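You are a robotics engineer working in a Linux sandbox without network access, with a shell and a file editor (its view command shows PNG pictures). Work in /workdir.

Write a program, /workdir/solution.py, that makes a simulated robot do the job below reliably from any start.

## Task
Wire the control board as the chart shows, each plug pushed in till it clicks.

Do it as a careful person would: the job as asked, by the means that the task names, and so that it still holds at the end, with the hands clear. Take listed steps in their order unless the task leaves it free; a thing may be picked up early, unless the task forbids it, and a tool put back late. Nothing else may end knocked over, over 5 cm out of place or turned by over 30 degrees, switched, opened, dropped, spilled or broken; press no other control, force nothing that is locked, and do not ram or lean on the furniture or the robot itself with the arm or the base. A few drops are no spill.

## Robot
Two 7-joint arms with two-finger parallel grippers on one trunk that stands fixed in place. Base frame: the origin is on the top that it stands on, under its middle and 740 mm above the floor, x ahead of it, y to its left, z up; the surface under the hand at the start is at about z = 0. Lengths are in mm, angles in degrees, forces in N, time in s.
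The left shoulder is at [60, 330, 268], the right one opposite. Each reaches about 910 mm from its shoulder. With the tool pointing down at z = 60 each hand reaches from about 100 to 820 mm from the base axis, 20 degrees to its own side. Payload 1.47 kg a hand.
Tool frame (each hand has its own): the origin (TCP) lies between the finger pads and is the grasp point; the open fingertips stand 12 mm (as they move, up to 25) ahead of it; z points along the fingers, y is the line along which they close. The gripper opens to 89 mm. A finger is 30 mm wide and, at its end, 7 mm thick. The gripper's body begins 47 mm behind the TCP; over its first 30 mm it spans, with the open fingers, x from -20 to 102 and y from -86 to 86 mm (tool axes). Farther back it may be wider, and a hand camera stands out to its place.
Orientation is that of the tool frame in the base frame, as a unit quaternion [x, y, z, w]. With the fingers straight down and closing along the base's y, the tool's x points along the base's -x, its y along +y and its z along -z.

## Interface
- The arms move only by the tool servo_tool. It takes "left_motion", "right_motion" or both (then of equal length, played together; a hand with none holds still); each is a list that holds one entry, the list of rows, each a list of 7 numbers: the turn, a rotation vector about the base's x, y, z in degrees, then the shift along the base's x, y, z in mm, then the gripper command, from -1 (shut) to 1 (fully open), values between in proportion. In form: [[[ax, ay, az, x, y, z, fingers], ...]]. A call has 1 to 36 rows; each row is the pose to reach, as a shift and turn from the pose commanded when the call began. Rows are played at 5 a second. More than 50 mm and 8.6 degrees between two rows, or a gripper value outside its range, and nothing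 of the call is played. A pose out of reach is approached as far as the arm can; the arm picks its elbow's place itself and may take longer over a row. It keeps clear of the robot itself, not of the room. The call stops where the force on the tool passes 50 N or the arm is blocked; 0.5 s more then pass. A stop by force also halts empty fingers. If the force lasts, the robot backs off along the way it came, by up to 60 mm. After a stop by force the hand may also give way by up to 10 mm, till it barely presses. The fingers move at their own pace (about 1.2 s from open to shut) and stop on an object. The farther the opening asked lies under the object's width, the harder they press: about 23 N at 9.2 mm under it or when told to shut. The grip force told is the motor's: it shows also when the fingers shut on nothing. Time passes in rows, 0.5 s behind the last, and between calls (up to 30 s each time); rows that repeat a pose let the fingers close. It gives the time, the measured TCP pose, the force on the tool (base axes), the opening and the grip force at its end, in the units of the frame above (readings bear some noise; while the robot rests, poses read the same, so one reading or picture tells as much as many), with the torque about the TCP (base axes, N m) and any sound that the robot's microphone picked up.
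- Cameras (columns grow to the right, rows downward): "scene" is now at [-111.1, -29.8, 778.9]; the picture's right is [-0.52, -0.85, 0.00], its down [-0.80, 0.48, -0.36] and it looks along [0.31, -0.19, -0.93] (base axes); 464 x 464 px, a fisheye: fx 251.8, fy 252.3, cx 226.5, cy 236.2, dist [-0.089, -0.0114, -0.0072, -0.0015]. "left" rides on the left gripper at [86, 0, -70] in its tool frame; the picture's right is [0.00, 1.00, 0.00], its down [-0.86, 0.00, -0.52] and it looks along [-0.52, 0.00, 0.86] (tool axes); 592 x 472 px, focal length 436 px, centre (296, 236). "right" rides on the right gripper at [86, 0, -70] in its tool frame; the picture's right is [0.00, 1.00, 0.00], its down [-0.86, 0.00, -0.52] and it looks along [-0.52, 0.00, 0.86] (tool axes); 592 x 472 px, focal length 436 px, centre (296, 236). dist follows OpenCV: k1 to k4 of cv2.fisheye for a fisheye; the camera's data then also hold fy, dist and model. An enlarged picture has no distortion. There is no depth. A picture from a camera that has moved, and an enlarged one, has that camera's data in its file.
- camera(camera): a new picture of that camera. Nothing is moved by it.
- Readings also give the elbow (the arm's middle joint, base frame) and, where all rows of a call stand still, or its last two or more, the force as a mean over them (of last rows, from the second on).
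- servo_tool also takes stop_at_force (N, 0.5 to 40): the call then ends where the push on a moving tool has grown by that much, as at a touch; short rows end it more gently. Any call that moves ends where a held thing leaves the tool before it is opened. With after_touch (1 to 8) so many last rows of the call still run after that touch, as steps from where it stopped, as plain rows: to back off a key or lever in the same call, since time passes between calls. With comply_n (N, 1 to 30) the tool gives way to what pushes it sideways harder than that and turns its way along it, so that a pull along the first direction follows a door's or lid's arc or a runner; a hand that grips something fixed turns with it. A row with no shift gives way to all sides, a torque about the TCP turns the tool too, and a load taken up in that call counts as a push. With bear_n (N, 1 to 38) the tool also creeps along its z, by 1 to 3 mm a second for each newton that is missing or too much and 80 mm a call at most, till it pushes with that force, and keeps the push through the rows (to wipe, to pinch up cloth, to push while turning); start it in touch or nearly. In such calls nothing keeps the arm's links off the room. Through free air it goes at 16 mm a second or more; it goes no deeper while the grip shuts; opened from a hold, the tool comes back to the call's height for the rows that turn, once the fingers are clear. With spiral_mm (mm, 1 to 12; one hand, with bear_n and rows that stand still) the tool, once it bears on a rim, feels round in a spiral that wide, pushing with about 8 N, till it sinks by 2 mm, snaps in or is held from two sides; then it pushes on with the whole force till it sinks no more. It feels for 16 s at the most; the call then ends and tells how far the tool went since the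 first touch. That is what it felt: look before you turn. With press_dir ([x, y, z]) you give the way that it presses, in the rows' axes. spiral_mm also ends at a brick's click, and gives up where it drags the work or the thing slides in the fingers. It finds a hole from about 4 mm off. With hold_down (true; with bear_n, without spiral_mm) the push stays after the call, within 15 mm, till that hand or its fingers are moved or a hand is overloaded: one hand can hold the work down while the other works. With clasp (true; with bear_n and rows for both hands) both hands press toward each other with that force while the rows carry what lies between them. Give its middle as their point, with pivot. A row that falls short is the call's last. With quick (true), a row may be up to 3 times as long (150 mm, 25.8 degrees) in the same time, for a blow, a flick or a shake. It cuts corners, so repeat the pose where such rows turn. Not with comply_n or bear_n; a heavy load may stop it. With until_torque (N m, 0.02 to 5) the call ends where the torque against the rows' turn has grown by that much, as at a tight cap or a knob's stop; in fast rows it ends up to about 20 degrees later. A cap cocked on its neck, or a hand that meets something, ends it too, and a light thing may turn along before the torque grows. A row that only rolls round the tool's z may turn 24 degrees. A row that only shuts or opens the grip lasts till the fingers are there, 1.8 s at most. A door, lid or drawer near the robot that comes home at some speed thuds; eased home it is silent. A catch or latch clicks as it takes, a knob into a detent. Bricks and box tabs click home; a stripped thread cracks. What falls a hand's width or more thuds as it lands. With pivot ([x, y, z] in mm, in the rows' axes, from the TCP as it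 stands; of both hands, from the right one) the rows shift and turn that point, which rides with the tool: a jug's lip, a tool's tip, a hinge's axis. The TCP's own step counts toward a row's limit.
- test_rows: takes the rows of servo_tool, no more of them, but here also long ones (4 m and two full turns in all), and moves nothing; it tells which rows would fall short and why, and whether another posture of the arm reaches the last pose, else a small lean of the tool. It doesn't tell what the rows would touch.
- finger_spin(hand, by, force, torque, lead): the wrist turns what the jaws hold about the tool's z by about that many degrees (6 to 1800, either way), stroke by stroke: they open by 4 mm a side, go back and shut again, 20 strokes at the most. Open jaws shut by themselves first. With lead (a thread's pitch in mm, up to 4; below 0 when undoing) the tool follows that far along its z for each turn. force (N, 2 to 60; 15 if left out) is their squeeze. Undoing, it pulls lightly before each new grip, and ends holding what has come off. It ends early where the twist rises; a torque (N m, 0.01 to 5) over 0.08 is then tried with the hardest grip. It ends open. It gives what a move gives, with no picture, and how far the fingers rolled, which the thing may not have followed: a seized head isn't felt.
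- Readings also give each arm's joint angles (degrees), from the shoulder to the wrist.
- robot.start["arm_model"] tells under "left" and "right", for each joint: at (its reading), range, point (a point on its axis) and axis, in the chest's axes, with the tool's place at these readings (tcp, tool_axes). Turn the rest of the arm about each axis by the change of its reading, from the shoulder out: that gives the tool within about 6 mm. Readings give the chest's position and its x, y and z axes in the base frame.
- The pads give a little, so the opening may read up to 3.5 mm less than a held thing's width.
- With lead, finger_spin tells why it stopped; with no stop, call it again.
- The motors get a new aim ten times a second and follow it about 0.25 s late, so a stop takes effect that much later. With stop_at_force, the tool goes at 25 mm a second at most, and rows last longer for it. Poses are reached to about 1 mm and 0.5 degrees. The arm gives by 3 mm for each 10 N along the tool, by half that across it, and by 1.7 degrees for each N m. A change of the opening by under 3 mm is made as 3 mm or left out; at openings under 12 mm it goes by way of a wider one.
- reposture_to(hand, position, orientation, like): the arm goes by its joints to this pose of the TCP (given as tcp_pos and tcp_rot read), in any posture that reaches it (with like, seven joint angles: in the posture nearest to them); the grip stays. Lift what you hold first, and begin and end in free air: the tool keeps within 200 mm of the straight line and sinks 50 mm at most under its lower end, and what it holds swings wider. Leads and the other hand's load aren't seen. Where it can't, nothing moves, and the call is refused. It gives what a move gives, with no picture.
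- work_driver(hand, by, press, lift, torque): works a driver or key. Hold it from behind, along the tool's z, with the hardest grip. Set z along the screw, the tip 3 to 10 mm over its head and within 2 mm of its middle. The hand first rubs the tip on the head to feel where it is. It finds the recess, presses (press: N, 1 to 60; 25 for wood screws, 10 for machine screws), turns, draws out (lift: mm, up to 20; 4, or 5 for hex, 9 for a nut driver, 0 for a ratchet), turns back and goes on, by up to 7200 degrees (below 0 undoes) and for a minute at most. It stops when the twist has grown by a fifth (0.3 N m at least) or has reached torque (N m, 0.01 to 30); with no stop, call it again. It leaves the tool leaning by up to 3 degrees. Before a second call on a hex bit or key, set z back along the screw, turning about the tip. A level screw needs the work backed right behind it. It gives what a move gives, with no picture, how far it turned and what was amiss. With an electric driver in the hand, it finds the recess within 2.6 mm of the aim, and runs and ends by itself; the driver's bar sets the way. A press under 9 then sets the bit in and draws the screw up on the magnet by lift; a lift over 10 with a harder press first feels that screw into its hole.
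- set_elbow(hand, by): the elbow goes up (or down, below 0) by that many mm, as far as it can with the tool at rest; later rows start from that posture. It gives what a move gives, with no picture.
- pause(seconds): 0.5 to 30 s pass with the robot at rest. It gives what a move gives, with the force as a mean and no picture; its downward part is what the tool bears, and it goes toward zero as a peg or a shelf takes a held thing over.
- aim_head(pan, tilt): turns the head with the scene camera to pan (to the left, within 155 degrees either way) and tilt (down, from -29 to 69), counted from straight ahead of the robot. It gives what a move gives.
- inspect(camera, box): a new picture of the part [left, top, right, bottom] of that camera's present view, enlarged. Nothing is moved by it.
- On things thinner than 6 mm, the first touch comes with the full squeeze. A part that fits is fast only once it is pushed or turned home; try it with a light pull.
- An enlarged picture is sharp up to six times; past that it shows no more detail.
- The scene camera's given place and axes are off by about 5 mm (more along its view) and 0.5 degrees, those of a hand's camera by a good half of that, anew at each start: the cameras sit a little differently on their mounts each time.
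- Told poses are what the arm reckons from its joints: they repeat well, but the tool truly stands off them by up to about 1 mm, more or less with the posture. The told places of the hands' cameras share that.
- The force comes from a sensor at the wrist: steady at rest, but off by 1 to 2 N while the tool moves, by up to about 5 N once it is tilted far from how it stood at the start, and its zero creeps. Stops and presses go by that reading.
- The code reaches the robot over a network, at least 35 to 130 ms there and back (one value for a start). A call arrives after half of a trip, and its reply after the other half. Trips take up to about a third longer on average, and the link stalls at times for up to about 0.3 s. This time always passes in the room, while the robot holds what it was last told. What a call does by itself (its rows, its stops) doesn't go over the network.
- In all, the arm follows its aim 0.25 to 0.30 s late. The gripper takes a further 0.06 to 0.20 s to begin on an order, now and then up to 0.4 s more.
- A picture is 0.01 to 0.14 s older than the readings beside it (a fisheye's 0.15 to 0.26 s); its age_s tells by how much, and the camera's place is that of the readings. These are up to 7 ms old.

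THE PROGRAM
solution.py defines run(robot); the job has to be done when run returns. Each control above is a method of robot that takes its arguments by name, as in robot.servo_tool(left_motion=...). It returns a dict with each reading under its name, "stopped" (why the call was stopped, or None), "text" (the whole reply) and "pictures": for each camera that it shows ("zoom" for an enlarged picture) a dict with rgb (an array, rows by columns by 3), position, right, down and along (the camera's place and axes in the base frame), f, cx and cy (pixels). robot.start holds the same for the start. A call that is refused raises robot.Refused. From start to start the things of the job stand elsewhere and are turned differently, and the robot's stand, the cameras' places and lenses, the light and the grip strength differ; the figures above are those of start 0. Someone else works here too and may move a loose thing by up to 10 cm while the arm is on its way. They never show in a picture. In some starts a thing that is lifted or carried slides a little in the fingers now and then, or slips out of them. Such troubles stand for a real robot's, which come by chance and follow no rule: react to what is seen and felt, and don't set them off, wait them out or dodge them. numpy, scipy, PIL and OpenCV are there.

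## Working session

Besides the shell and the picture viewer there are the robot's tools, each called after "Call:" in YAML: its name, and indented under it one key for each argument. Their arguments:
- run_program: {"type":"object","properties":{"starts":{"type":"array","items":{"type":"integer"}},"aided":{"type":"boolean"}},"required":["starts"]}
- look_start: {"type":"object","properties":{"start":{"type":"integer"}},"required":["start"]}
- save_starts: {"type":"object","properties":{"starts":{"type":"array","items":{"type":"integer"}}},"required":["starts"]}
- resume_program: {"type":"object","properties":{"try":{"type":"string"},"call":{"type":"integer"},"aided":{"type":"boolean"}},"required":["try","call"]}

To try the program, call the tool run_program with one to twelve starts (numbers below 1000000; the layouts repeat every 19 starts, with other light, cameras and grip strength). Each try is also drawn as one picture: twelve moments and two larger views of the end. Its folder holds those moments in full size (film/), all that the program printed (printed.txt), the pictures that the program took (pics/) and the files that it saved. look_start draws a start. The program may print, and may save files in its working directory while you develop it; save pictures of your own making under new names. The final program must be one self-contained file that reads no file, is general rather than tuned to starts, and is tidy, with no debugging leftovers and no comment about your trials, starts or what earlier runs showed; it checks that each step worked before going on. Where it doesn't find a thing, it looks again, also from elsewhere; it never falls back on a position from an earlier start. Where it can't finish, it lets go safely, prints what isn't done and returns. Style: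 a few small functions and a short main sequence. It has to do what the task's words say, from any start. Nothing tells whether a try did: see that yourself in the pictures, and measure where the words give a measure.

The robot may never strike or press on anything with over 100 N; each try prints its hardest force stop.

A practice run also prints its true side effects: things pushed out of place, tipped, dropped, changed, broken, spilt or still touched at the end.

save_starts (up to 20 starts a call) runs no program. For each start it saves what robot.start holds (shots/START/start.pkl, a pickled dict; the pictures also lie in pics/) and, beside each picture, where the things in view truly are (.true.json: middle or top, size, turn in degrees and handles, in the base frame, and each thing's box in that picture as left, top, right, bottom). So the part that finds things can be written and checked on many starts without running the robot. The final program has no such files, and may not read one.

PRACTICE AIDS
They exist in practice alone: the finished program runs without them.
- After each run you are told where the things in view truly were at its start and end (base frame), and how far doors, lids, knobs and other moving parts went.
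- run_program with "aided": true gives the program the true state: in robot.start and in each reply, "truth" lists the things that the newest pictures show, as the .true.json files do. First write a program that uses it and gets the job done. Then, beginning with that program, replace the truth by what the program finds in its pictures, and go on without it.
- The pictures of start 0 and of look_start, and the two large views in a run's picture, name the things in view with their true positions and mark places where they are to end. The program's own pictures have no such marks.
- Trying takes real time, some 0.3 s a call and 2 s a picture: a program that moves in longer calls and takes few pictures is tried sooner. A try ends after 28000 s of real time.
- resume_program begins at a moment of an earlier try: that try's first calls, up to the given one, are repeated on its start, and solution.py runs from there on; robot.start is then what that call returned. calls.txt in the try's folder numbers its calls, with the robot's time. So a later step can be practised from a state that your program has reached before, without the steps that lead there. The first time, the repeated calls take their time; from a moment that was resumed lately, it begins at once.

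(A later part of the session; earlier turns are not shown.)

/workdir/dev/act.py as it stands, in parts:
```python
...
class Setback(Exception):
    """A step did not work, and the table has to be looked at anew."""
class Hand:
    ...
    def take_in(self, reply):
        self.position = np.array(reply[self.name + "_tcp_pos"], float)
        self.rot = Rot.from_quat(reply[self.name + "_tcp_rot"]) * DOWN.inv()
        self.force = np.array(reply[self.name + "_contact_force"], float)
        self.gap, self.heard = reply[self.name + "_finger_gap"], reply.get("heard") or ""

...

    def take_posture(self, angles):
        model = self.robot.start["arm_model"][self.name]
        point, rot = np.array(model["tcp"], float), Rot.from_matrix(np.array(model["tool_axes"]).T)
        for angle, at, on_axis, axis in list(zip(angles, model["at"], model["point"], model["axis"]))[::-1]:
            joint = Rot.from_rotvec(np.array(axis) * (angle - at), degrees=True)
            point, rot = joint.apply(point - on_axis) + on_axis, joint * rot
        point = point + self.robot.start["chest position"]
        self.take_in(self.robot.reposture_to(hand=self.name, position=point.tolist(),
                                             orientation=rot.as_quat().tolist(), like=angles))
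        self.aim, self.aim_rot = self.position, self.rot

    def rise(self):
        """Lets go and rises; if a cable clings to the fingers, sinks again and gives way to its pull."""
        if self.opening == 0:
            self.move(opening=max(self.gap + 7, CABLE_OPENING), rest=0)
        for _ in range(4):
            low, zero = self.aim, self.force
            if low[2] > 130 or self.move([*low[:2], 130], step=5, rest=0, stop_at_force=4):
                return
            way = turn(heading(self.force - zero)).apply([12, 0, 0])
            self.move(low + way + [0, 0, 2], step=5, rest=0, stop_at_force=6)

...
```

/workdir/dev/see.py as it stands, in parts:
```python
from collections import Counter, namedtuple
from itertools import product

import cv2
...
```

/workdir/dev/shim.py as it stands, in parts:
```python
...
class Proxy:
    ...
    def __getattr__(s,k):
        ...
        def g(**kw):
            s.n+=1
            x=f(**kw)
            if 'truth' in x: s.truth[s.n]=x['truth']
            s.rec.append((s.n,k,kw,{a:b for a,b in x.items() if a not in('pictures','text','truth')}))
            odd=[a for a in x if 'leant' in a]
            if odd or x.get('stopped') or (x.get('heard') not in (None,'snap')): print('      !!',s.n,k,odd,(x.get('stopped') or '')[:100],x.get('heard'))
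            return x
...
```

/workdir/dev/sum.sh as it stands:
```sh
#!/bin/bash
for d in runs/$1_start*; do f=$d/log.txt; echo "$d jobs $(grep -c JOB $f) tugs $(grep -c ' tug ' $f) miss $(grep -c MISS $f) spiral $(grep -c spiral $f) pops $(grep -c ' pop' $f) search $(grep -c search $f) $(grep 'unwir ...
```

Call:
run_program:
  starts: [38,39,40,41,42,43,44,45,46,47]

```text
start 38: the program ran to its end; ended at 1311 s after 917 calls; force stops 0; side effects: none; picture: runs/020_start38/film.png
truly, at the start (base frame, mm): blue network lead middle [211.0, 183.0, 4.0]; blue network plug middle [287.0, 234.0, 6.0], turned -68.0 degrees; orange lamp lead middle [214.0, 129.0, 4.0]; yellow bus lead middle [221.0, 45.0, 3.0]; yellow bus lead middle [195.0, -40.0, 3.0]; yellow bus lead middle [289.0, -88.0, 3.0]; yellow bus plug middle [347.0, -18.0, 6.0], turned -84.0 degrees; yellow bus plug middle [351.0, -60.0, 6.0], turned -84.0 degrees; yellow bus lead middle [241.0, -206.0, 3.0]; yellow bus plug middle [329.0, -189.0, 6.0], turned -93.0 degrees; yellow bus lead middle [265.0, -291.0, 3.0]; yellow bus plug middle [355.0, -292.0, 6.0], turned -104.0 degrees; yellow bus plug middle [344.0, -333.0, 6.0], turned -104.0 degrees; wiring chart middle [611.0, -147.0, 133.0], turned -91.0 degrees; white middle plate middle [420.0, -520.0, 15.0], turned -80.0 degrees
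truly, at the end (base frame, mm): blue network lead middle [304.0, 180.0, 19.0]; blue network plug middle [390.0, 132.0, 27.0], turned -90.0 degrees; orange lamp lead middle [310.0, 126.0, 16.0]; orange lamp plug middle [389.0, 181.0, 27.0], turned -89.0 degrees; orange lamp plug middle [389.0, 95.0, 27.0], turned -90.0 degrees; yellow bus lead middle [302.0, 37.0, 15.0]; yellow bus plug middle [388.0, 58.0, 27.0], turned -90.0 degrees; yellow bus plug middle [388.0, 16.0, 27.0], turned -90.0 degrees; yellow bus lead middle [319.0, -128.0, 19.0]; yellow bus plug middle [388.0, -57.0, 27.0], turned -90.0 degrees; yellow bus plug middle [388.0, -166.0, 27.0], turned -89.0 degrees; yellow bus lead middle [312.0, -94.0, 20.0]; yellow bus plug middle [388.0, -20.0, 27.0], turned -90.0 degrees; yellow bus plug middle [388.0, -130.0, 27.0], turned -90.0 degrees; yellow bus lead middle [305.0, -159.0, 16.0]; yellow bus plug middle [388.0, -93.0, 27.0], turned -90.0 degrees
 917 unwired []
real 946 cpu 134

start 39: the program ran to its end; ended at 1095 s after 773 calls; force stops 0; side effects: none; picture: runs/020_start39/film.png
truly, at the start (base frame, mm): blue network lead middle [253.0, 290.0, 3.0]; blue network plug middle [336.0, 330.0, 6.0], turned -78.0 degrees; blue network plug middle [345.0, 289.0, 6.0], turned -78.0 degrees; orange lamp lead middle [171.0, 131.0, 3.0]; yellow bus lead middle [261.0, 121.0, 5.0]; yellow bus plug middle [346.0, 146.0, 6.0], turned -85.0 degrees; yellow bus plug middle [349.0, 104.0, 6.0], turned -85.0 degrees; yellow bus lead middle [263.0, -10.0, 3.0]; yellow bus plug middle [346.0, 22.0, 6.0], turned -80.0 degrees; yellow bus plug middle [353.0, -19.0, 6.0], turned -80.0 degrees; yellow bus lead middle [190.0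, -84.0, 3.0]; yellow bus lead middle [238.0, -163.0, 3.0]; yellow bus plug middle [325.0, -143.0, 6.0], turned -90.0 degrees; yellow bus plug middle [325.0, -185.0, 6.0], turned -90.0 degrees; yellow bus lead middle [214.0, -238.0, 3.0]; wiring chart middle [609.0, 83.0, 133.0], turned -92.0 degrees
truly, at the end (base frame, mm): blue network lead middle [303.0, 236.0, 16.0]; blue network plug middle [390.0, 182.0, 27.0], turned -90.0 degrees; orange lamp lead middle [303.0, 190.0, 15.0]; orange lamp plug middle [389.0, 231.0, 27.0], turned -90.0 degrees; orange lamp plug middle [389.0, 145.0, 27.0], turned -90.0 degrees; yellow bus lead middle [302.0, 92.0, 14.0]; yellow bus plug middle [388.0, 108.0, 27.0], turned -90.0 degrees; yellow bus plug middle [388.0, 66.0, 27.0], turned -90.0 degrees; yellow bus lead middle [303.0, -24.0, 18.0]; yellow bus plug middle [388.0, 30.0, 27.0], turned -90.0 degrees; yellow bus plug middle [388.0, -80.0, 27.0], turned -90.0 degrees; yellow bus lead middle [304.0, -61.0, 15.0]; yellow bus plug middle [387.0, -7.0, 27.0], turned -91.0 degrees; yellow bus plug middle [388.0, -116.0, 27.0], turned -90.0 degrees; yellow bus lead middle [304.0, -97.0, 16.0]; yellow bus plug middle [388.0, -43.0, 27.0], turned -90.0 degrees
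 773 unwired []
real 825 cpu 108

start 40: the program ran to its end; ended at 1139 s after 764 calls; force stops 0; side effects: none; picture: runs/020_start40/film.png
truly, at the start (base frame, mm): blue network lead middle [289.0, 364.0, 3.0]; blue network plug middle [377.0, 389.0, 6.0], turned -87.0 degrees; blue network plug middle [379.0, 347.0, 6.0], turned -87.0 degrees; orange lamp lead middle [248.0, 289.0, 3.0]; yellow bus lead middle [231.0, 173.0, 3.0]; yellow bus plug middle [318.0, 154.0, 6.0], turned -89.0 degrees; yellow bus lead middle [315.0, 120.0, 3.0]; yellow bus plug middle [398.0, 157.0, 6.0], turned -84.0 degrees; yellow bus plug middle [403.0, 115.0, 6.0], turned -84.0 degrees; yellow bus lead middle [317.0, 19.0, 3.0]; yellow bus plug middle [403.0, 44.0, 6.0], turned -87.0 degrees; yellow bus plug middle [405.0, 2.0, 6.0], turned -87.0 degrees; yellow bus lead middle [276.0, -68.0, 3.0]; yellow bus plug middle [363.0, -45.0, 6.0], turned -88.0 degrees; yellow bus plug middle [364.0, -87.0, 6.0], turned -88.0 degrees; yellow bus lead middle [212.0, -169.0, 3.0]
truly, at the end (base frame, mm): blue network lead middle [353.0, 336.0, 17.0]; blue network plug middle [440.0, 390.0, 27.0], turned -90.0 degrees; blue network plug middle [440.0, 282.0, 27.0], turned -90.0 degrees; orange lamp lead middle [352.0, 288.0, 15.0]; orange lamp plug middle [439.0, 331.0, 27.0], turned -90.0 degrees; orange lamp plug middle [439.0, 245.0, 27.0], turned -90.0 degrees; yellow bus lead middle [359.0, 162.0, 17.0]; yellow bus plug middle [438.0, 208.0, 27.0], turned -90.0 degrees; yellow bus plug middle [438.0, 166.0, 27.0], turned -90.0 degrees; yellow bus lead middle [353.0, 79.0, 18.0]; yellow bus plug middle [438.0, 130.0, 27.0], turned -90.0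 degrees; yellow bus plug middle [438.0, 20.0, 27.0], turned -91.0 degrees; yellow bus lead middle [354.0, 39.0, 14.0]; yellow bus plug middle [438.0, 93.0, 27.0], turned -90.0 degrees; yellow bus plug middle [438.0, -16.0, 27.0], turned -90.0 degrees; yellow bus lead middle [354.0, 2.0, 16.0]
 764 unwired []
real 766 cpu 98

start 41: the program ran to its end; ended at 1225 s after 800 calls; force stops 0; side effects: none; picture: runs/020_start41/film.png
truly, at the start (base frame, mm): blue network lead middle [309.0, 198.0, 3.0]; blue network plug middle [397.0, 223.0, 6.0], turned -88.0 degrees; blue network plug middle [399.0, 181.0, 6.0], turned -88.0 degrees; orange lamp lead middle [248.0, 127.0, 3.0]; orange lamp plug middle [337.0, 144.0, 6.0], turned -93.0 degrees; orange lamp plug middle [335.0, 102.0, 6.0], turned -93.0 degrees; yellow bus lead middle [252.0, 37.0, 3.0]; yellow bus plug middle [340.0, 57.0, 6.0], turned -91.0 degrees; yellow bus plug middle [339.0, 15.0, 6.0], turned -91.0 degrees; yellow bus lead middle [268.0, -38.0, 3.0]; yellow bus plug middle [356.0, -22.0, 6.0], turned -93.0 degrees; yellow bus plug middle [354.0, -64.0, 6.0], turned -93.0 degrees; yellow bus lead middle [303.0, -123.0, 3.0]; yellow bus plug middle [392.0, -107.0, 6.0], turned -94.0 degrees; yellow bus plug middle [389.0, -149.0, 6.0], turned -93.0 degrees; yellow bus lead middle [233.0, -157.0, 4.0]
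truly, at the end (base frame, mm): blue network lead middle [353.0, 186.0, 16.0]; blue network plug middle [440.0, 240.0, 27.0], turned -90.0 degrees; blue network plug middle [440.0, 132.0, 27.0], turned -90.0 degrees; orange lamp lead middle [352.0, 138.0, 15.0]; orange lamp plug middle [439.0, 181.0, 27.0], turned -90.0 degrees; orange lamp plug middle [439.0, 95.0, 27.0], turned -90.0 degrees; yellow bus lead middle [352.0, 37.0, 15.0]; yellow bus plug middle [438.0, 58.0, 27.0], turned -90.0 degrees; yellow bus plug middle [438.0, 16.0, 27.0], turned -90.0 degrees; yellow bus lead middle [353.0, -75.0, 18.0]; yellow bus plug middle [438.0, -20.0, 27.0], turned -90.0 degrees; yellow bus plug middle [438.0, -130.0, 27.0], turned -90.0 degrees; yellow bus lead middle [354.0, -111.0, 14.0]; yellow bus plug middle [438.0, -57.0, 27.0], turned -90.0 degrees; yellow bus plug middle [438.0, -165.0, 27.0], turned -91.0 degrees; yellow bus lead middle [354.0, -147.0, 16.0]
 800 unwired []
real 829 cpu 110

start 42: the program ran to its end; ended at 1210 s after 817 calls; force stops 0; side effects: none; picture: runs/020_start42/film.png
truly, at the start (base frame, mm): blue network lead middle [294.0, 358.0, 3.0]; blue network plug middle [383.0, 381.0, 6.0], turned -89.0 degrees; blue network plug middle [384.0, 339.0, 6.0], turned -89.0 degrees; orange lamp lead middle [308.0, 230.0, 4.0]; orange lamp plug middle [399.0, 243.0, 6.0], turned -94.0 degrees; orange lamp plug middle [392.0, 213.0, 6.0], turned -87.0 degrees; yellow bus lead middle [281.0, 175.0, 5.0]; yellow bus plug middle [368.0, 163.0, 6.0], turned -112.0 degrees; yellow bus plug middle [356.0, 123.0, 6.0], turned -111.0 degrees; yellow bus lead middle [285.0, 13.0, 3.0]; yellow bus plug middle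 [352.0, 72.0, 6.0], turned -58.0 degrees; yellow bus plug middle [374.0, 36.0, 6.0], turned -58.0 degrees; yellow bus lead middle [276.0, -29.0, 9.0]; yellow bus plug middle [355.0, -8.0, 6.0], turned -82.0 degrees; yellow bus plug middle [361.0, -50.0, 6.0], turned -82.0 degrees; yellow bus lead middle [206.0, -56.0, 4.0]
truly, at the end (base frame, mm): blue network lead middle [353.0, 285.0, 16.0]; blue network plug middle [440.0, 232.0, 27.0], turned -90.0 degrees; orange lamp lead middle [354.0, 227.0, 16.0]; orange lamp plug middle [439.0, 195.0, 27.0], turned -90.0 degrees; yellow bus lead middle [354.0, 152.0, 18.0]; yellow bus plug middle [438.0, 158.0, 27.0], turned -90.0 degrees; yellow bus plug middle [438.0, 116.0, 27.0], turned -91.0 degrees; yellow bus lead middle [354.0, 28.0, 16.0]; yellow bus plug middle [438.0, 80.0, 27.0], turned -90.0 degrees; yellow bus plug middle [438.0, -30.0, 27.0], turned -90.0 degrees; yellow bus lead middle [357.0, -7.0, 19.0]; yellow bus plug middle [438.0, 43.0, 27.0], turned -90.0 degrees; yellow bus plug middle [438.0, -66.0, 27.0], turned -90.0 degrees; yellow bus lead middle [354.0, -48.0, 14.0]; yellow bus plug middle [438.0, 7.0, 27.0], turned -90.0 degrees; yellow bus plug middle [438.0, -103.0, 27.0], turned -90.0 degrees
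 817 unwired []
real 852 cpu 115

start 43: the program ran to its end; ended at 12 s after 6 calls; force stops 0; side effects: none; picture: runs/020_start43/film.png
truly, at the start (base frame, mm): blue network lead middle [299.0, 275.0, 3.0]; blue network plug middle [391.0, 280.0, 6.0], turned -100.0 degrees; blue network plug middle [383.0, 239.0, 6.0], turned -100.0 degrees; orange lamp lead middle [263.0, 157.0, 3.0]; orange lamp plug middle [353.0, 153.0, 6.0], turned -106.0 degrees; orange lamp plug middle [341.0, 112.0, 6.0], turned -106.0 degrees; yellow bus lead middle [262.0, 25.0, 3.0]; yellow bus plug middle [342.0, 66.0, 6.0], turned -76.0 degrees; yellow bus plug middle [352.0, 26.0, 6.0], turned -76.0 degrees; yellow bus lead middle [307.0, -45.0, 5.0]; yellow bus plug middle [394.0, -13.0, 6.0], turned -82.0 degrees; yellow bus plug middle [393.0, -56.0, 6.0], turned -83.0 degrees; yellow bus lead middle [247.0, -93.0, 4.0]; yellow bus plug middle [333.0, -105.0, 7.0], turned -117.0 degrees; yellow bus plug middle [322.0, -146.0, 6.0], turned -110.0 degrees; yellow bus lead middle [319.0, -186.0, 3.0]
truly, at the end (base frame, mm): blue network lead middle [299.0, 275.0, 3.0]; blue network plug middle [391.0, 280.0, 6.0], turned -100.0 degrees; blue network plug middle [383.0, 239.0, 6.0], turned -100.0 degrees; orange lamp lead middle [263.0, 157.0, 3.0]; orange lamp plug middle [353.0, 153.0, 6.0], turned -106.0 degrees; orange lamp plug middle [341.0, 112.0, 6.0], turned -106.0 degrees; yellow bus lead middle [262.0, 25.0, 3.0]; yellow bus plug middle [342.0, 66.0, 6.0], turned -76.0 degrees; yellow bus plug middle [352.0, 26.0, 6.0], turned -76.0 degrees; yellow bus lead middle [307.0, -45.0, 5.0]; yellow bus plug middle [394.0, -13.0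, 6.0], turned -82.0 degrees; yellow bus plug middle [393.0, -56.0, 6.0], turned -83.0 degrees; yellow bus lead middle [247.0, -93.0, 4.0]; yellow bus plug middle [333.0, -105.0, 7.0], turned -117.0 degrees; yellow bus lead middle [319.0, -186.0, 3.0]; yellow bus lead middle [259.0, -325.0, 3.0]
   6 unwired [(0, 2), (1, 3), (4, 5), (6, 9), (7, 10), (8, 11), (12, 13)]
real 5 cpu 0

start 44: the program ran to its end; ended at 1332 s after 868 calls; force stops 0; side effects: none; picture: runs/020_start44/film.png
truly, at the start (base frame, mm): blue network lead middle [244.0, 276.0, 3.0]; blue network plug middle [330.0, 246.0, 6.0], turned -122.0 degrees; blue network plug middle [308.0, 211.0, 6.0], turned -122.0 degrees; orange lamp lead middle [209.0, 155.0, 3.0]; orange lamp plug middle [299.0, 151.0, 6.0], turned -106.0 degrees; orange lamp plug middle [288.0, 111.0, 6.0], turned -106.0 degrees; yellow bus lead middle [233.0, -19.0, 4.0]; yellow bus plug middle [286.0, 50.0, 6.0], turned -55.0 degrees; yellow bus plug middle [320.0, 19.0, 6.0], turned -55.0 degrees; yellow bus lead middle [245.0, -50.0, 4.0]; yellow bus plug middle [332.0, -28.0, 7.0], turned -88.0 degrees; yellow bus plug middle [332.0, -69.0, 6.0], turned -88.0 degrees; yellow bus lead middle [212.0, -116.0, 3.0]; yellow bus plug middle [302.0, -108.0, 6.0], turned -99.0 degrees; yellow bus lead middle [209.0, -228.0, 3.0]; yellow bus lead middle [250.0, -330.0, 3.0]
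truly, at the end (base frame, mm): blue network lead middle [303.0, 186.0, 16.0]; blue network plug middle [390.0, 132.0, 27.0], turned -90.0 degrees; orange lamp lead middle [302.0, 138.0, 14.0]; orange lamp plug middle [389.0, 181.0, 27.0], turned -90.0 degrees; orange lamp plug middle [389.0, 95.0, 27.0], turned -90.0 degrees; yellow bus lead middle [303.0, 32.0, 19.0]; yellow bus plug middle [388.0, 58.0, 27.0], turned -90.0 degrees; yellow bus plug middle [388.0, 16.0, 27.0], turned -90.0 degrees; yellow bus lead middle [304.0, -68.0, 18.0]; yellow bus plug middle [388.0, -20.0, 28.0], turned -90.0 degrees; yellow bus plug middle [388.0, -130.0, 27.0], turned -90.0 degrees; yellow bus lead middle [304.0, -111.0, 14.0]; yellow bus plug middle [388.0, -57.0, 27.0], turned -90.0 degrees; yellow bus plug middle [388.0, -166.0, 27.0], turned -90.0 degrees; yellow bus lead middle [304.0, -148.0, 16.0]; yellow bus plug middle [388.0, -93.0, 27.0], turned -89.0 degrees
 868 unwired []
real 940 cpu 126

start 45: the program ran to its end; ended at 1239 s after 869 calls; force stops 0; side effects: none; picture: runs/020_start45/film.png
truly, at the start (base frame, mm): orange lamp lead middle [224.0, 226.0, 3.0]; yellow bus lead middle [310.0, 176.0, 4.0]; yellow bus plug middle [393.0, 207.0, 6.0], turned -83.0 degrees; yellow bus plug middle [401.0, 166.0, 6.0], turned -83.0 degrees; yellow bus lead middle [252.0, 133.0, 3.0]; yellow bus plug middle [341.0, 126.0, 6.0], turned -106.0 degrees; yellow bus plug middle [328.0, 87.0, 6.0], turned -108.0 degrees; yellow bus lead middle [310.0, 36.0, 3.0]; yellow bus plug middle [399.0, 42.0, 6.0], turned -100.0 degrees; yellow bus plug middle [392.0, 1.0, 6.0], turned -100.0 degrees; yellow bus lead middle [246.0, -36.0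, 3.0]; yellow bus plug middle [335.0, -31.0, 6.0], turned -100.0 degrees; yellow bus plug middle [328.0, -73.0, 6.0], turned -100.0 degrees; yellow bus lead middle [305.0, -179.0, 3.0]; yellow bus plug middle [370.0, -117.0, 6.0], turned -60.0 degrees; yellow bus plug middle [391.0, -154.0, 6.0], turned -60.0 degrees
truly, at the end (base frame, mm): blue network lead middle [353.0, 336.0, 17.0]; blue network plug middle [440.0, 390.0, 27.0], turned -90.0 degrees; blue network plug middle [440.0, 282.0, 27.0], turned -90.0 degrees; orange lamp lead middle [352.0, 288.0, 14.0]; orange lamp plug middle [439.0, 331.0, 27.0], turned -90.0 degrees; orange lamp plug middle [439.0, 245.0, 27.0], turned -90.0 degrees; yellow bus lead middle [352.0, 188.0, 15.0]; yellow bus plug middle [438.0, 208.0, 27.0], turned -90.0 degrees; yellow bus plug middle [438.0, 166.0, 27.0], turned -90.0 degrees; yellow bus lead middle [353.0, 75.0, 18.0]; yellow bus plug middle [438.0, 130.0, 27.0], turned -90.0 degrees; yellow bus plug middle [438.0, 20.0, 27.0], turned -90.0 degrees; yellow bus lead middle [354.0, 39.0, 15.0]; yellow bus plug middle [438.0, 93.0, 27.0], turned -90.0 degrees; yellow bus plug middle [438.0, -16.0, 27.0], turned -91.0 degrees; yellow bus lead middle [354.0, 3.0, 16.0]
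 869 unwired []
real 873 cpu 126

start 46: the program ran to its end; ended at 1184 s after 823 calls; force stops 0; side effects: none; picture: runs/020_start46/film.png
truly, at the start (base frame, mm): blue network lead middle [207.0, 234.0, 3.0]; blue network plug middle [294.0, 257.0, 6.0], turned -61.0 degrees; orange lamp lead middle [187.0, 171.0, 4.0]; yellow bus lead middle [247.0, 111.0, 3.0]; yellow bus plug middle [333.0, 136.0, 6.0], turned -88.0 degrees; yellow bus plug middle [335.0, 94.0, 6.0], turned -88.0 degrees; yellow bus lead middle [230.0, 10.0, 3.0]; yellow bus plug middle [318.0, 29.0, 6.0], turned -92.0 degrees; yellow bus plug middle [317.0, -14.0, 6.0], turned -92.0 degrees; yellow bus lead middle [236.0, -93.0, 3.0]; yellow bus plug middle [314.0, -49.0, 6.0], turned -74.0 degrees; yellow bus plug middle [325.0, -90.0, 6.0], turned -74.0 degrees; yellow bus lead middle [178.0, -180.0, 3.0]; yellow bus lead middle [209.0, -314.0, 3.0]; yellow bus plug middle [296.0, -292.0, 6.0], turned -62.0 degrees; wiring chart middle [615.0, 40.0, 133.0], turned -93.0 degrees
truly, at the end (base frame, mm): blue network lead middle [303.0, 236.0, 16.0]; blue network plug middle [390.0, 182.0, 27.0], turned -90.0 degrees; orange lamp lead middle [302.0, 189.0, 15.0]; orange lamp plug middle [389.0, 231.0, 27.0], turned -90.0 degrees; orange lamp plug middle [389.0, 145.0, 27.0], turned -90.0 degrees; yellow bus lead middle [302.0, 87.0, 14.0]; yellow bus plug middle [388.0, 108.0, 27.0], turned -90.0 degrees; yellow bus plug middle [388.0, 66.0, 27.0], turned -90.0 degrees; yellow bus lead middle [303.0, -25.0, 18.0]; yellow bus plug middle [388.0, 30.0, 27.0], turned -90.0 degrees; yellow bus plug middle [388.0, -80.0, 28.0], turned -90.0 degrees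; yellow bus lead middle [304.0, -62.0, 15.0]; yellow bus plug middle [388.0, -7.0, 27.0], turned -89.0 degrees; yellow bus plug middle [388.0, -116.0, 27.0], turned -91.0 degrees; yellow bus lead middle [304.0, -98.0, 16.0]; yellow bus plug middle [388.0, -43.0, 27.0], turned -89.0 degrees
 823 unwired []
real 851 cpu 112

start 47: the program ran to its end; ended at 1133 s after 802 calls; force stops 0; side effects: none; picture: runs/020_start47/film.png
truly, at the start (base frame, mm): blue network lead middle [211.0, 334.0, 3.0]; blue network plug middle [302.0, 318.0, 6.0], turned -113.0 degrees; orange lamp lead middle [266.0, 189.0, 3.0]; orange lamp plug middle [356.0, 195.0, 6.0], turned -100.0 degrees; orange lamp plug middle [349.0, 154.0, 6.0], turned -100.0 degrees; yellow bus lead middle [194.0, 100.0, 3.0]; yellow bus lead middle [226.0, 2.0, 3.0]; yellow bus plug middle [309.0, 34.0, 6.0], turned -82.0 degrees; yellow bus plug middle [315.0, -8.0, 6.0], turned -82.0 degrees; yellow bus lead middle [195.0, -87.0, 3.0]; yellow bus plug middle [283.0, -101.0, 6.0], turned -85.0 degrees; yellow bus lead middle [266.0, -133.0, 3.0]; yellow bus plug middle [355.0, -111.0, 6.0], turned -96.0 degrees; yellow bus plug middle [351.0, -152.0, 6.0], turned -96.0 degrees; yellow bus lead middle [253.0, -217.0, 3.0]; yellow bus plug middle [341.0, -200.0, 6.0], turned -92.0 degrees
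truly, at the end (base frame, mm): blue network lead middle [303.0, 236.0, 17.0]; blue network plug middle [390.0, 182.0, 27.0], turned -90.0 degrees; orange lamp lead middle [302.0, 188.0, 15.0]; orange lamp plug middle [389.0, 231.0, 27.0], turned -90.0 degrees; orange lamp plug middle [389.0, 145.0, 27.0], turned -90.0 degrees; yellow bus lead middle [302.0, 87.0, 15.0]; yellow bus plug middle [388.0, 108.0, 27.0], turned -90.0 degrees; yellow bus plug middle [388.0, 66.0, 27.0], turned -90.0 degrees; yellow bus lead middle [303.0, -26.0, 18.0]; yellow bus plug middle [388.0, 30.0, 27.0], turned -90.0 degrees; yellow bus plug middle [388.0, -80.0, 27.0], turned -90.0 degrees; yellow bus lead middle [304.0, -61.0, 14.0]; yellow bus plug middle [388.0, -7.0, 27.0], turned -90.0 degrees; yellow bus plug middle [388.0, -116.0, 27.0], turned -90.0 degrees; yellow bus lead middle [304.0, -104.0, 16.0]; yellow bus plug middle [388.0, -43.0, 27.0], turned -90.0 degrees
 802 unwired []
real 791 cpu 109
```

```bash
cd /workdir; cat runs/020_start43/log.txt; cat runs/020_start43/calls.txt | cut -c1-400; dev/sum.sh 020
```

```text
Cannot go on: it found no way there; nothing moved
Not wired: RADIO NET to CONTROLLER NET
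Not wired: LAMP IN to CONTROLLER LAMP
Not wired: CONTROLLER BUS to DRIVER 1 IN
Not wired: DRIVER 1 OUT to DRIVER 3 IN
Not wired: DRIVER 2 IN to DRIVER 3 OUT
Not wired: DRIVER 2 OUT to DRIVER 4 IN
Not wired: DRIVER 4 OUT to POWER HUB BUS
   6 unwired [(0, 2), (1, 3), (4, 5), (6, 9), (7, 10), (8, 11), (12, 13)]
real 5 cpu 0
1 2.2 s reposture_to
2 4.2 s reposture_to
3 6.4 s reposture_to
4 8.8 s reposture_to
5 11.6 s reposture_to
runs/020_start38 jobs 32 tugs 2 miss 0 spiral 0 pops 0 search 0  917 unwired [] real 946 cpu 134
       248 SETBACK the fingers met something
       265 SETBACK the fingers met something
runs/020_start39 jobs 25 tugs 2 miss 1 spiral 1 pops 0 search 0  773 unwired [] real 825 cpu 108
       611 SETBACK a cable drew tight
runs/020_start40 jobs 23 tugs 0 miss 0 spiral 0 pops 0 search 4  764 unwired [] real 766 cpu 98
runs/020_start41 jobs 26 tugs 0 miss 0 spiral 0 pops 0 search 0  800 unwired [] real 829 cpu 110
runs/020_start42 jobs 27 tugs 0 miss 0 spiral 0 pops 0 search 0  817 unwired [] real 852 cpu 115
runs/020_start43 jobs 0 tugs 0 miss 0 spiral 0 pops 0 search 0    6 unwired [(0, 2), (1, 3), (4, 5), (6, 9), (7, 10), (8, 11), (12, 13)] real 5 cpu 0
runs/020_start44 jobs 29 tugs 2 miss 0 spiral 0 pops 1 search 0  868 unwired [] real 940 cpu 126
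runs/020_start45 jobs 29 tugs 2 miss 0 spiral 0 pops 0 search 3  869 unwired [] real 873 cpu 126
       342 SETBACK the fingers met something
runs/020_start46 jobs 26 tugs 2 miss 3 spiral 3 pops 0 search 0  823 unwired [] real 851 cpu 112
runs/020_start47 jobs 26 tugs 0 miss 0 spiral 0 pops 0 search 0  802 unwired [] real 791 cpu 109
```

```bash
cd /workdir; python3 - <<'E'
import pickle,numpy as np,glob
np.set_printoptions(precision=0,suppress=True,linewidth=200)
for d in ['runs/020_start43','runs/019_start24','runs/020_start42','runs/020_start44']:
    rec,tr,st=pickle.load(open(d+'/rec.pkl','rb'))
    print(d,np.array(st['left_joint angles']),np.array(st['right_joint angles']),st['chest position'],st.get('head pan, tilt'))
    for n,k,kw,x in rec[:8]:
        h=kw.get('hand')
        print(' ',n,k,h,np.array(kw['position']),np.array(kw['like']),'->',np.array(x[h+'_joint angles']),x['clock'])
print(st['arm_model']['right']['range'])
E
```

```text
runs/020_start43 [  26.  -25.    3.  123.    1.   82. -151.] [  74.  -43.  -41.  123.  -27.   92. -139.] [-0.1, -0.1, 268.0] [-18.2, 54.6]
  1 reposture_to left [429. 265. 282.] [ 10 -20   0 128   0  72 -90] -> [ 10. -20.  -0. 128.   0.  72. -90.] 2.2
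  2 reposture_to right [ 429. -265.  282.] [ 10 -20   0 128   0  72 -90] -> [ 11. -20.  -1. 128.  -0.  72. -89.] 4.2
  3 reposture_to left [558. 139. 504.] [ 10 -24   5 128 -70   5 -60] -> [ 10. -24.   5. 128. -68.   6. -62.] 6.4
  4 reposture_to left [287. 179. 350.] [  10  -20    0  120 -155  -75  -20] -> [   9.  -20.    1.  120. -155.  -75.  -20.] 8.8
  5 reposture_to left [382. 281. 280.] [  91   22 -101  110 -158  -75  -17] -> [  90.   23. -101.  110. -157.  -76.  -18.] 11.6
runs/019_start24 [  37.  -23.   -4.  120.   -2.   83. -147.] [  63.  -30.  -25.  123.  -12.   85. -138.] [-0.1, -0.0, 267.9] [-19.2, 61.2]
  1 reposture_to left [429. 265. 282.] [ 10 -20   0 128   0  72 -90] -> [ 11. -20.  -1. 128.  -0.  72. -90.] 2.1
  2 reposture_to right [ 429. -265.  282.] [ 10 -20   0 128   0  72 -90] -> [ 11. -20.  -1. 128.  -0.  72. -90.] 3.8
  3 reposture_to left [558. 139. 504.] [ 10 -24   5 128 -70   5 -60] -> [ 10. -24.   6. 128. -69.   5. -60.] 6.0
  4 reposture_to left [287. 179. 349.] [  10  -20    0  120 -155  -75  -20] -> [   9.  -20.    1.  120. -155.  -75.  -20.] 8.3
  5 reposture_to left [382. 281. 280.] [  91   22 -101  110 -158  -75  -17] -> [  90.   23. -102.  110. -156.  -76.  -19.] 11.1
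  6 reposture_to right [ 558. -139.  504.] [ 10 -24   5 128 -70   5 -60] -> [ 10. -24.   5. 128. -70.   5. -60.] 13.2
  7 reposture_to right [ 287. -179.  349.] [  10  -20    0  120 -155  -75  -20] -> [   9.  -20.    1.  120. -154.  -75.  -21.] 15.6
  8 reposture_to right [ 382. -281.  280.] [  91   22 -101  110 -158  -75  -17] -> [  91.   23. -102.  110. -157.  -75.  -18.] 18.4
runs/020_start42 [-45. -27.  36. 130.  16.  73. 163.] [  36.   -8.    5.  114.    1.   74. -139.] [0.2, 0.0, 268.0] [-22.9, 68.8]
  1 reposture_to left [429. 265. 282.] [ 10 -20   0 128   0  72 -90] -> [  9. -20.   1. 128.   0.  72. -91.] 6.0
  2 reposture_to right [ 429. -265.  282.] [ 10 -20   0 128   0  72 -90] -> [ 11. -20.  -1. 128.  -0.  72. -90.] 8.0
  3 reposture_to left [558. 139. 504.] [ 10 -24   5 128 -70   5 -60] -> [ 10. -24.   5. 128. -68.   5. -62.] 10.2
  4 reposture_to left [287. 179. 349.] [  10  -20    0  120 -155  -75  -20] -> [   8.  -20.    1.  120. -155.  -75.  -21.] 12.7
  5 reposture_to left [382. 281. 280.] [  91   22 -101  110 -158  -75  -17] -> [  90.   23. -102.  110. -157.  -75.  -18.] 15.6
  6 reposture_to right [ 558. -139.  504.] [ 10 -24   5 128 -70   5 -60] -> [ 10. -24.   5. 128. -70.   5. -60.] 17.8
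  7 reposture_to right [ 287. -179.  349.] [  10  -20    0  120 -155  -75  -20] -> [   9.  -20.    1.  120. -154.  -75.  -20.] 20.3
  8 reposture_to right [ 382. -281.  280.] [  91   22 -101  110 -158  -75  -17] -> [  91.   23. -102.  110. -157.  -75.  -18.] 23.1
runs/020_start44 [  37.  -23.   -4.  121.   -2.   82. -146.] [  78.  -36.  -47.  126.  -26.   81. -138.] [-0.0, 0.0, 268.2] [-2.7, 57.0]
  1 reposture_to left [429. 265. 283.] [ 10 -20   0 128   0  72 -90] -> [ 10. -20.  -0. 128.  -0.  72. -90.] 2.2
  2 reposture_to right [ 429. -265.  283.] [ 10 -20   0 128   0  72 -90] -> [ 11. -20.  -1. 128.   0.  72. -90.] 4.4
  3 reposture_to left [558. 139. 504.] [ 10 -24   5 128 -70   5 -60] -> [ 10. -24.   5. 128. -70.   5. -60.] 6.6
  4 reposture_to left [287. 179. 350.] [  10  -20    0  120 -155  -75  -20] -> [   8.  -20.    1.  120. -154.  -75.  -21.] 9.2
  5 reposture_to left [382. 281. 280.] [  91   22 -101  110 -158  -75  -17] -> [  91.   23. -102.  110. -157.  -75.  -19.] 12.0
  6 reposture_to right [ 558. -139.  504.] [ 10 -24   5 128 -70   5 -60] -> [ 10. -24.   5. 128. -70.   5. -60.] 14.3
  7 reposture_to right [ 287. -179.  350.] [  10  -20    0  120 -155  -75  -20] -> [   8.  -20.    1.  120. -155.  -75.  -21.] 16.8
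  8 reposture_to right [ 382. -281.  280.] [  91   22 -101  110 -158  -75  -17] -> [  90.   23. -102.  110. -157.  -76.  -18.] 19.7
[[-175.0, 175.0], [-116.0, 118.0], [-175.0, 175.0], [-3.0, 181.0], [-175.0, 175.0], [-95.0, 178.0], [-175.0, 175.0]]
```

```bash
cd /workdir; python3 - <<'E'
a=open('dev/act.py').read()
old=a[a.index('    def take_posture(self, angles):'):a.index('    def rise(self):')]
new='''    def pose_at(self, angles):
        model = self.robot.start["arm_model"][self.name]
        point, rot = np.array(model["tcp"], float), Rot.from_matrix(np.array(model["tool_axes"]).T)
        for angle, at, on_axis, axis in list(zip(angles, model["at"], model["point"], model["axis"]))[::-1]:
            joint = Rot.from_rotvec(np.array(axis) * (angle - at), degrees=True)
            point, rot = joint.apply(point - on_axis) + on_axis, joint * rot
        return dict(position=(point + self.robot.start["chest position"]).tolist(), orientation=rot.as_quat().tolist())

    def take_posture(self, angles):
        """Goes to these joint angles or, where the arm finds no way to them, to others nearby."""
        for off in np.random.default_rng(0).uniform(-1, 1, (20, 7)) * np.linspace(0, 14, 20)[:, None]:
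            with suppress(self.robot.Refused):
                self.take_in(self.robot.reposture_to(hand=self.name, like=(angles + off).tolist(), **self.pose_at(angles + off)))
                self.aim, self.aim_rot = self.position, self.rot
                return
        raise Setback(f"the {self.name} arm finds no way into its posture")

'''
a=a.replace(old,new)
open('dev/act.py','w').write(a)
s=open('dev/see.py').read()
s=s.replace("from itertools import product\n","from contextlib import suppress\nfrom itertools import product\n")
open('dev/see.py','w').write(s)
s=open('dev/shim.py').read()
s=s.replace("            x=f(**kw)\n","""            try: x=f(**kw)
            except s.Refused as e:
                print('      !! REFUSED',s.n,k,e); s.n-=1; raise
""")
open('dev/shim.py','w').write(s)
E
grep -B12 -A8 " pop" runs/020_start44/log.txt | cut -c1-250; echo; grep -B6 -A4 MISS runs/020_start46/log.txt | cut -c1-220 | head -60
```

```text
 547   close yellow[297.6, 56.0, 6.0, 69.0, 0.0, 0.0]/0.99 1.0 yellow[298.3, 54.9, 6.1, 68.7, -0.2, -1.5]/0.78
 549   down [296.5  48.3  25.9] [0.  0.1 0. ]
 551   shut [296.5  48.2  25.9] [ 0.1  0.1 -0.4] 14.1
 556   held yellow[7.0, 0.8, -19.8, 0.0, -0.1, 0.0]/0.78 d [-0.3 -1.8  0.3  0.1  0.5  0. ] 1.0 hole [ 0.  -0.1] 0.88
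 562     push 1.5/4,-0,-1 2.5/9,-1,0 4.2/13,-2,4 8.1/11,-2,1 CLICK
 572 survey
 572   seen (302,297,3)-(299,256,1)/3 (281,204,4)-(278,163,1)/4 6-9/6 7-10/6 8-11/6 12-13/7 (274,81,71)-(380,0,47)/3 [] 14
 572   options {}
 572 JOB yellow[380.6, 0.3, 6.0, 47.1, -0.0, 0.0]/0.93 -> 5 None cost 30.0 back 7
 572   tug (7.8, 7.6, yellow[306.1, 4.0, 6.0, 3.7, 0.0, 0.0]/1.00, Tug(grip=array([261.6,  42.9,   3.3]), yaw=69.93286057278773, shift=array([-9.5, 54.2,  0. ]), twist=-70.0, aloft=True))
 575   down [261.7  43.4  25.3] [0.2 0.2 0.1]
 577   shut [261.7  43.4  25.4] [0.3 0.1 0. ] 3.3
      !! 584 servo_tool []  pop, thud
 590 survey
 590   seen (302,297,4)-(299,256,1)/4 (281,204,4)-(278,163,1)/3 7-10/6 8-11/5 9-(319,72,61)/3 12-13/7 (270,139,-13)-(331,46,5)/3 [] 14
 590   options {5: 69.0}
 590 JOB yellow[331.8, 46.8, 6.0, 5.5, 0.0, -0.0]/1.00 -> 5 yellow[279.8, 63.5, 6.0, 5.5, 0.0, 0.0]/1.00 cost 30.0 back 7
 590   tug (4.2, 3.0, yellow[334.3, 2.0, 6.0, 14.5, 0.0, 0.0]/1.00, Tug(grip=array([245.7,  44. ,   2. ]), yaw=3.6939090771357033, shift=array([  3.5, -54.9,   0. ]), twist=0, aloft=False))
 593   down [245.8  43.8  26.1] [-0.1 -0.2 -0.1]
 595   shut [245.8  43.8  26.2] [0.  0.  0.2] 2.9
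 608 survey

 318   options {}
 318 JOB yellow[337.1, -33.6, 6.0, 37.7, 0.0, -0.0]/0.98 -> 7 None cost 0.0 back 7
 325   close yellow[337.1, -33.6, 6.0, 37.7, 0.0, -0.0]/0.98 1.0 yellow[338.6, -33.6, 5.8, 37.4, 0.4, 0.3]/0.97
 327   down [333.8 -38.   25.8] [ 0.   0.2 -0.1]
 329   shut [333.7 -38.   25.6] [-0.1  0.1  0. ] 14.0
 334   held yellow[6.6, 0.5, -19.9, 0.0, 0.3, 0.0]/0.97 d [-0.5  0.1  0.7 -0.1  1.2  0. ] 1.0 hole [ 0.2 -0.1] 0.91
 339     push 1.1/6,-2,2 1.4/13,-4,4 MISS
 342   held yellow[6.1, 0.6, -19.1, 0.0, 1.5, 0.0]/1.00 d [-0.1 -0.1  0.2 -0.   0.   0. ] 1.0 hole [ 0.2 -0.1] 0.9
 346     spiral [ 7.1 -0.1  0.5] 
 349     push 4.1/8,2,0 4.3/14,1,2 7.8/12,2,2 CLICK
      !! 352 servo_tool [] stopped in row 5 (right hand): the force on the tool changed by as much as was asked; the commanded  None
--
 497   options {}
 497 JOB yellow[320.6, 20.6, 6.0, 0.8, 0.0, -0.0]/0.99 -> 9 None cost 0.0 back 7
 504   close yellow[320.6, 20.6, 6.0, 0.8, 0.0, -0.0]/0.99 1.0 yellow[322.7, 20.6, 5.0, 1.0, 0.7, -1.0]/0.86
 506   down [316.4  20.8  26. ] [0.1 0.1 0.2]
 508   shut [316.4  20.8  26.1] [0.1 0.1 0.3] 14.0
 513   held yellow[6.3, -0.3, -21.1, 0.0, 0.6, 0.0]/0.86 d [-1.   0.9  1.8 -0.   0.1 -0. ] 1.0 hole [ 0.2 -0.2] 0.92
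 518     push 1.0/6,-1,3 1.5/13,-2,5 MISS
 521   held yellow[5.3, 0.7, -19.4, 0.0, 0.7, 0.0]/1.00 d [-0.1 -0.1  0.2 -0.1 -0.2  0. ] 1.0 hole [ 0.1 -0.3] 0.89
 525     spiral [7.5 0.6 1.3] 
 531     push 4.5/3,8,-14 4.3/8,7,-13 4.5/15,6,-9 5.0/22,3,-6 7.2/24,5,-6 8.0/28,4,-5 MISS
 534   held yellow[5.2, 0.6, -19.2, 0.0, 0.5, 0.0]/1.00 d [-0.6 -0.1 -0.7  0.  -4.8  0.1] 0.98 hole [4.  1.2] 0.22
      !! 540 servo_tool [] stopped in row 3 (right hand): it sank and bears again, or is held from two sides; the commanded pos None
 540     spiral [7.2 0.8 1.6] 
 546     push 4.2/-5,1,-1 4.3/1,-0,1 4.6/7,-1,3 4.7/11,-2,4 5.2/17,-2,6 9.6/14,-2,2 CLICK
```

```bash
cd /workdir; grep -B6 -A6 "MISS\|SETBACK" runs/020_start39/log.txt | cut -c1-220 | head -50; grep -h search runs/020_start4[05]/log.txt | cut -c1-200; grep -h '!!' runs/020_start*/log.txt | cut -c1-140 | awk '{$2=""; print}' | sed 's/[0-9.]\+/N/g' | sort | uniq -c | sort -rn | head
```

```text
 295   options {}
 295 JOB yellow[307.8, -15.5, 6.0, 55.1, -0.0, -0.0]/0.98 -> 7 None cost 0.0 back 7
 302   close yellow[307.8, -15.5, 6.0, 55.1, -0.0, -0.0]/0.98 1.0 yellow[306.8, -15.5, 5.9, 55.6, 0.1, -0.9]/0.93
 304   down [302.9 -20.8  25.9] [0.2 0.3 0.2]
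 306   shut [302.9 -20.8  26. ] [-0.1  0.   0.3] 14.0
 311   held yellow[6.6, -0.2, -20.1, 0.0, 0.3, 0.0]/0.93 d [-1.4  0.6  1.  -0.  -0.   0. ] 1.0 hole [-0.2 -0.2] 0.93
 317     push 0.8/7,-0,2 1.3/13,-3,5 MISS
 320   held yellow[5.2, 0.4, -19.0, 0.0, 0.3, 0.0]/1.00 d [-0.1  0.  -0.1  0.  -0.2  0. ] 1.0 hole [-0.4 -0.1] 0.92
 323     spiral [ 6.8  0.2 -0.3] 
 326     push 3.7/9,6,7 4.0/15,5,9 7.5/13,5,8 CLICK
      !! 329 servo_tool [] stopped in row 3 (right hand): the force on the tool changed by as much as was asked; the commanded  None
      !! 330 servo_tool [] stopped in row 5 (right hand): the force on the tool changed by as much as was asked; the commanded  None
 338 survey
--
 601 JOB orange[302.5, 140.2, 6.0, 77.5, -0.0, -0.0]/0.87 -> 3 None cost 30.0 back 7
 601   tug (11.9, 10.8, orange[267.9, 144.8, 6.0, 37.6, 0.0, 0.0]/1.00, Tug(grip=array([231. ,  59.8,   2. ]), yaw=59.225203172104855, shift=array([-94.5,  56.3,   0. ]), twist=0, aloft=False))
 604   down [231.2  59.8  25.1] [0.  0.1 0.2]
 606   shut [231.2  59.8  25.1] [0.  0.  0.2] 3.6
      !! 608 servo_tool [] stopped in row 21 (left hand): the force on the tool changed by as much as was asked; the commanded  None
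Looking again: a cable drew tight
 611 SETBACK a cable drew tight
 620 survey
 620   seen (326,350,3)-(319,307,0)/4 (312,139,49)-(273,120,1)/8 4-5/11 6-9/5 7-10/6 8-11/6 12-13/6 [] 14
 620   options {}
 620 JOB orange[273.2, 120.3, 6.0, 1.4, 0.0, 0.0]/1.00 -> 3 None cost 15.0 back 7
 620   tug (6.5, 3.6, orange[266.2, 169.5, 6.0, -4.3, 0.0, 0.0]/1.00, Tug(grip=array([215.1, 117.2,   2. ]), yaw=7.356522037947027, shift=array([-7. , 54.5,  0. ]), twist=0, aloft=False))
 623   down [215.4 117.3  25.6] [-0.1  0.   0.1]
  80   search blue [blue[372.7, 446.9, 6.0, 8.7, -0.0, 0.0]/1.00]
 160   search blue [blue[373.4, 448.0, 6.0, 4.3, -0.0, 0.0]/1.00]
 216   search blue [blue[373.6, 447.9, 6.0, 4.0, -0.0, -0.0]/1.00]
 365   search blue [blue[373.5, 448.0, 6.0, 4.0, -0.0, 0.0]/1.00]
 333   search orange [orange[306.4, 259.2, 6.0, -25.7, -0.0, -0.0]/0.55]
 466   search blue [blue[356.8, 455.0, 6.0, 10.1, -0.0, -0.0]/1.00]
 506   search blue [blue[356.8, 455.1, 6.0, 9.9, -0.0, -0.0]/1.00]
     12 !!  servo_tool [] stopped in row N (right hand): the force on the tool changed by as much as was asked; the commanded None
      6 !!  servo_tool [] stopped in row N (left hand): the force on the tool changed by as much as was asked; the commanded None
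      4 !!  servo_tool [] stopped in row N (left hand): the force on the tool changed by as much as was asked; the commanded p None
      1 !!  servo_tool [] stopped in row N (right hand): it sank and bears again, or is held from two sides; the commanded pos None
      1 !!  servo_tool [] pop, thud
```

```bash
cd /workdir; grep "JOB\|tug" runs/020_start44/log.txt | cut -c1-170; python3 dev/sv.py runs/020_start44 5 "(90,420,-400,400)" 0.38 $(grep survey runs/020_start44/log.txt | awk '{print $1}' | sed -n '1p;4p;7p;9,25p')
```

```text
  47 JOB blue[328.3, 249.5, 6.0, -31.9, -0.0, -0.0]/1.00 -> 0 blue[299.8, 295.5, 6.0, 0.0, 0.0, 0.0]/1.00 cost 0.0 back 7
  71 JOB blue[302.8, 213.2, 6.0, -20.6, 0.0, -0.0]/1.00 -> 2 blue[299.8, 255.5, 6.0, 0.0, 0.0, 0.0]/1.00 cost 0.0 back 7
  95 JOB yellow[297.7, -230.3, 6.0, 13.1, 0.0, 0.0]/0.99 -> 11 yellow[299.8, -244.5, 6.0, 0.0, 0.0, 0.0]/1.00 cost 0.0 back 7
 119 JOB yellow[288.4, -189.1, 6.0, 12.8, 0.0, 0.0]/0.99 -> 8 yellow[319.8, -204.5, 6.0, 0.0, 0.0, 0.0]/1.00 cost 0.0 back 7
 143 JOB orange[297.8, 152.4, 6.0, -15.9, 0.0, 0.0]/1.00 -> 1 orange[279.8, 203.5, 6.0, 0.0, 0.0, 0.0]/1.00 cost 0.0 back 7
 167 JOB orange[283.6, 114.1, 6.0, -17.6, 0.0, 0.0]/1.00 -> 3 orange[279.8, 163.5, 6.0, 0.0, 0.0, 0.0]/1.00 cost 0.0 back 7
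 191 JOB yellow[285.1, 49.3, 6.0, 34.1, 0.0, -0.0]/0.99 -> 4 yellow[319.8, 111.5, 6.0, 0.0, 0.0, 0.0]/1.00 cost 0.0 back 7
 215 JOB yellow[337.0, 15.7, 6.0, -3.8, 0.0, 0.0]/0.99 -> 5 yellow[319.8, 71.5, 6.0, 0.0, 0.0, 0.0]/1.00 cost 0.0 back 7
 240 JOB yellow[310.9, -50.3, 6.0, -26.2, 0.0, 0.0]/1.00 -> 9 yellow[299.8, -20.5, 6.0, 0.0, 0.0, 0.0]/1.00 cost 0.0 back 7
 264 JOB yellow[322.8, 10.5, 6.0, -11.3, 0.0, 0.0]/1.00 -> 5 yellow[279.8, 71.5, 6.0, 0.0, 0.0, 0.0]/1.00 cost 0.0 back 7
 288 JOB yellow[279.0, 73.1, 6.0, 8.8, 0.0, -0.0]/0.99 -> 6 yellow[299.8, 19.5, 6.0, 0.0, 0.0, 0.0]/1.00 cost 6.1 back 13
 313 JOB yellow[294.3, -151.1, 6.0, -9.5, 0.0, -0.0]/1.00 -> 10 None cost 0.0 back 7
 345 JOB yellow[346.8, -90.6, 6.0, 30.6, 0.0, 0.0]/0.99 -> 7 None cost 0.0 back 7
 377 JOB yellow[320.1, -205.9, 6.0, -4.4, 0.0, -0.0]/0.99 -> 8 None cost 0.0 back 7
 409 JOB yellow[319.9, -236.3, 6.0, -56.0, 0.0, 0.0]/1.00 -> 11 None cost 0.0 back 7
 441 JOB yellow[331.1, -294.5, 6.0, 10.8, 0.0, 0.0]/0.99 -> 12 None cost 0.0 back 7
 473 JOB yellow[347.2, -332.3, 6.0, -32.6, 0.0, -0.0]/1.00 -> 13 None cost 0.0 back 7
 505 JOB yellow[289.0, -12.4, 6.0, -3.4, 0.0, -0.0]/0.99 -> 9 None cost 0.0 back 7
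 540 JOB yellow[297.6, 56.0, 6.0, 69.0, 0.0, 0.0]/0.99 -> 6 None cost 0.0 back 7
 572 JOB yellow[380.6, 0.3, 6.0, 47.1, -0.0, 0.0]/0.93 -> 5 None cost 30.0 back 7
 572   tug (7.8, 7.6, yellow[306.1, 4.0, 6.0, 3.7, 0.0, 0.0]/1.00, Tug(grip=array([261.6,  42.9,   3.3]), yaw=69.93286057278773, shift=array([-9.5, 54.2,  0. ]), twist=-7
 590 JOB yellow[331.8, 46.8, 6.0, 5.5, 0.0, -0.0]/1.00 -> 5 yellow[279.8, 63.5, 6.0, 5.5, 0.0, 0.0]/1.00 cost 30.0 back 7
 590   tug (4.2, 3.0, yellow[334.3, 2.0, 6.0, 14.5, 0.0, 0.0]/1.00, Tug(grip=array([245.7,  44. ,   2. ]), yaw=3.6939090771357033, shift=array([  3.5, -54.9,   0. ]), twi
 608 JOB yellow[333.4, -2.0, 6.0, 12.4, 0.0, -0.0]/1.00 -> 5 yellow[279.8, 63.5, 6.0, 12.4, 0.0, 0.0]/1.00 cost 0.0 back 7
 632 JOB yellow[323.1, 48.3, 6.0, 56.0, 0.0, 0.0]/0.99 -> 6 None cost 0.0 back 7
 667 JOB yellow[278.2, 62.7, 6.0, 13.5, 0.0, -0.0]/0.99 -> 5 None cost 0.0 back 7
 702 JOB yellow[273.0, 126.2, 6.0, 18.3, 0.0, 0.0]/0.99 -> 4 None cost 0.0 back 7
 734 JOB orange[278.6, 163.8, 6.0, 2.0, 0.0, 0.0]/1.00 -> 3 None cost 0.0 back 7
 766 JOB orange[301.2, 210.9, 6.0, 58.6, 0.0, -0.0]/1.00 -> 1 None cost 0.0 back 7
 801 JOB blue[299.4, 256.7, 6.0, 1.3, -0.0, 0.0]/1.00 -> 2 None cost 0.0 back 7
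 835 JOB blue[311.1, 278.7, 6.0, 60.6, 0.0, -0.0]/1.00 -> 0 None cost 0.0 back 7
```

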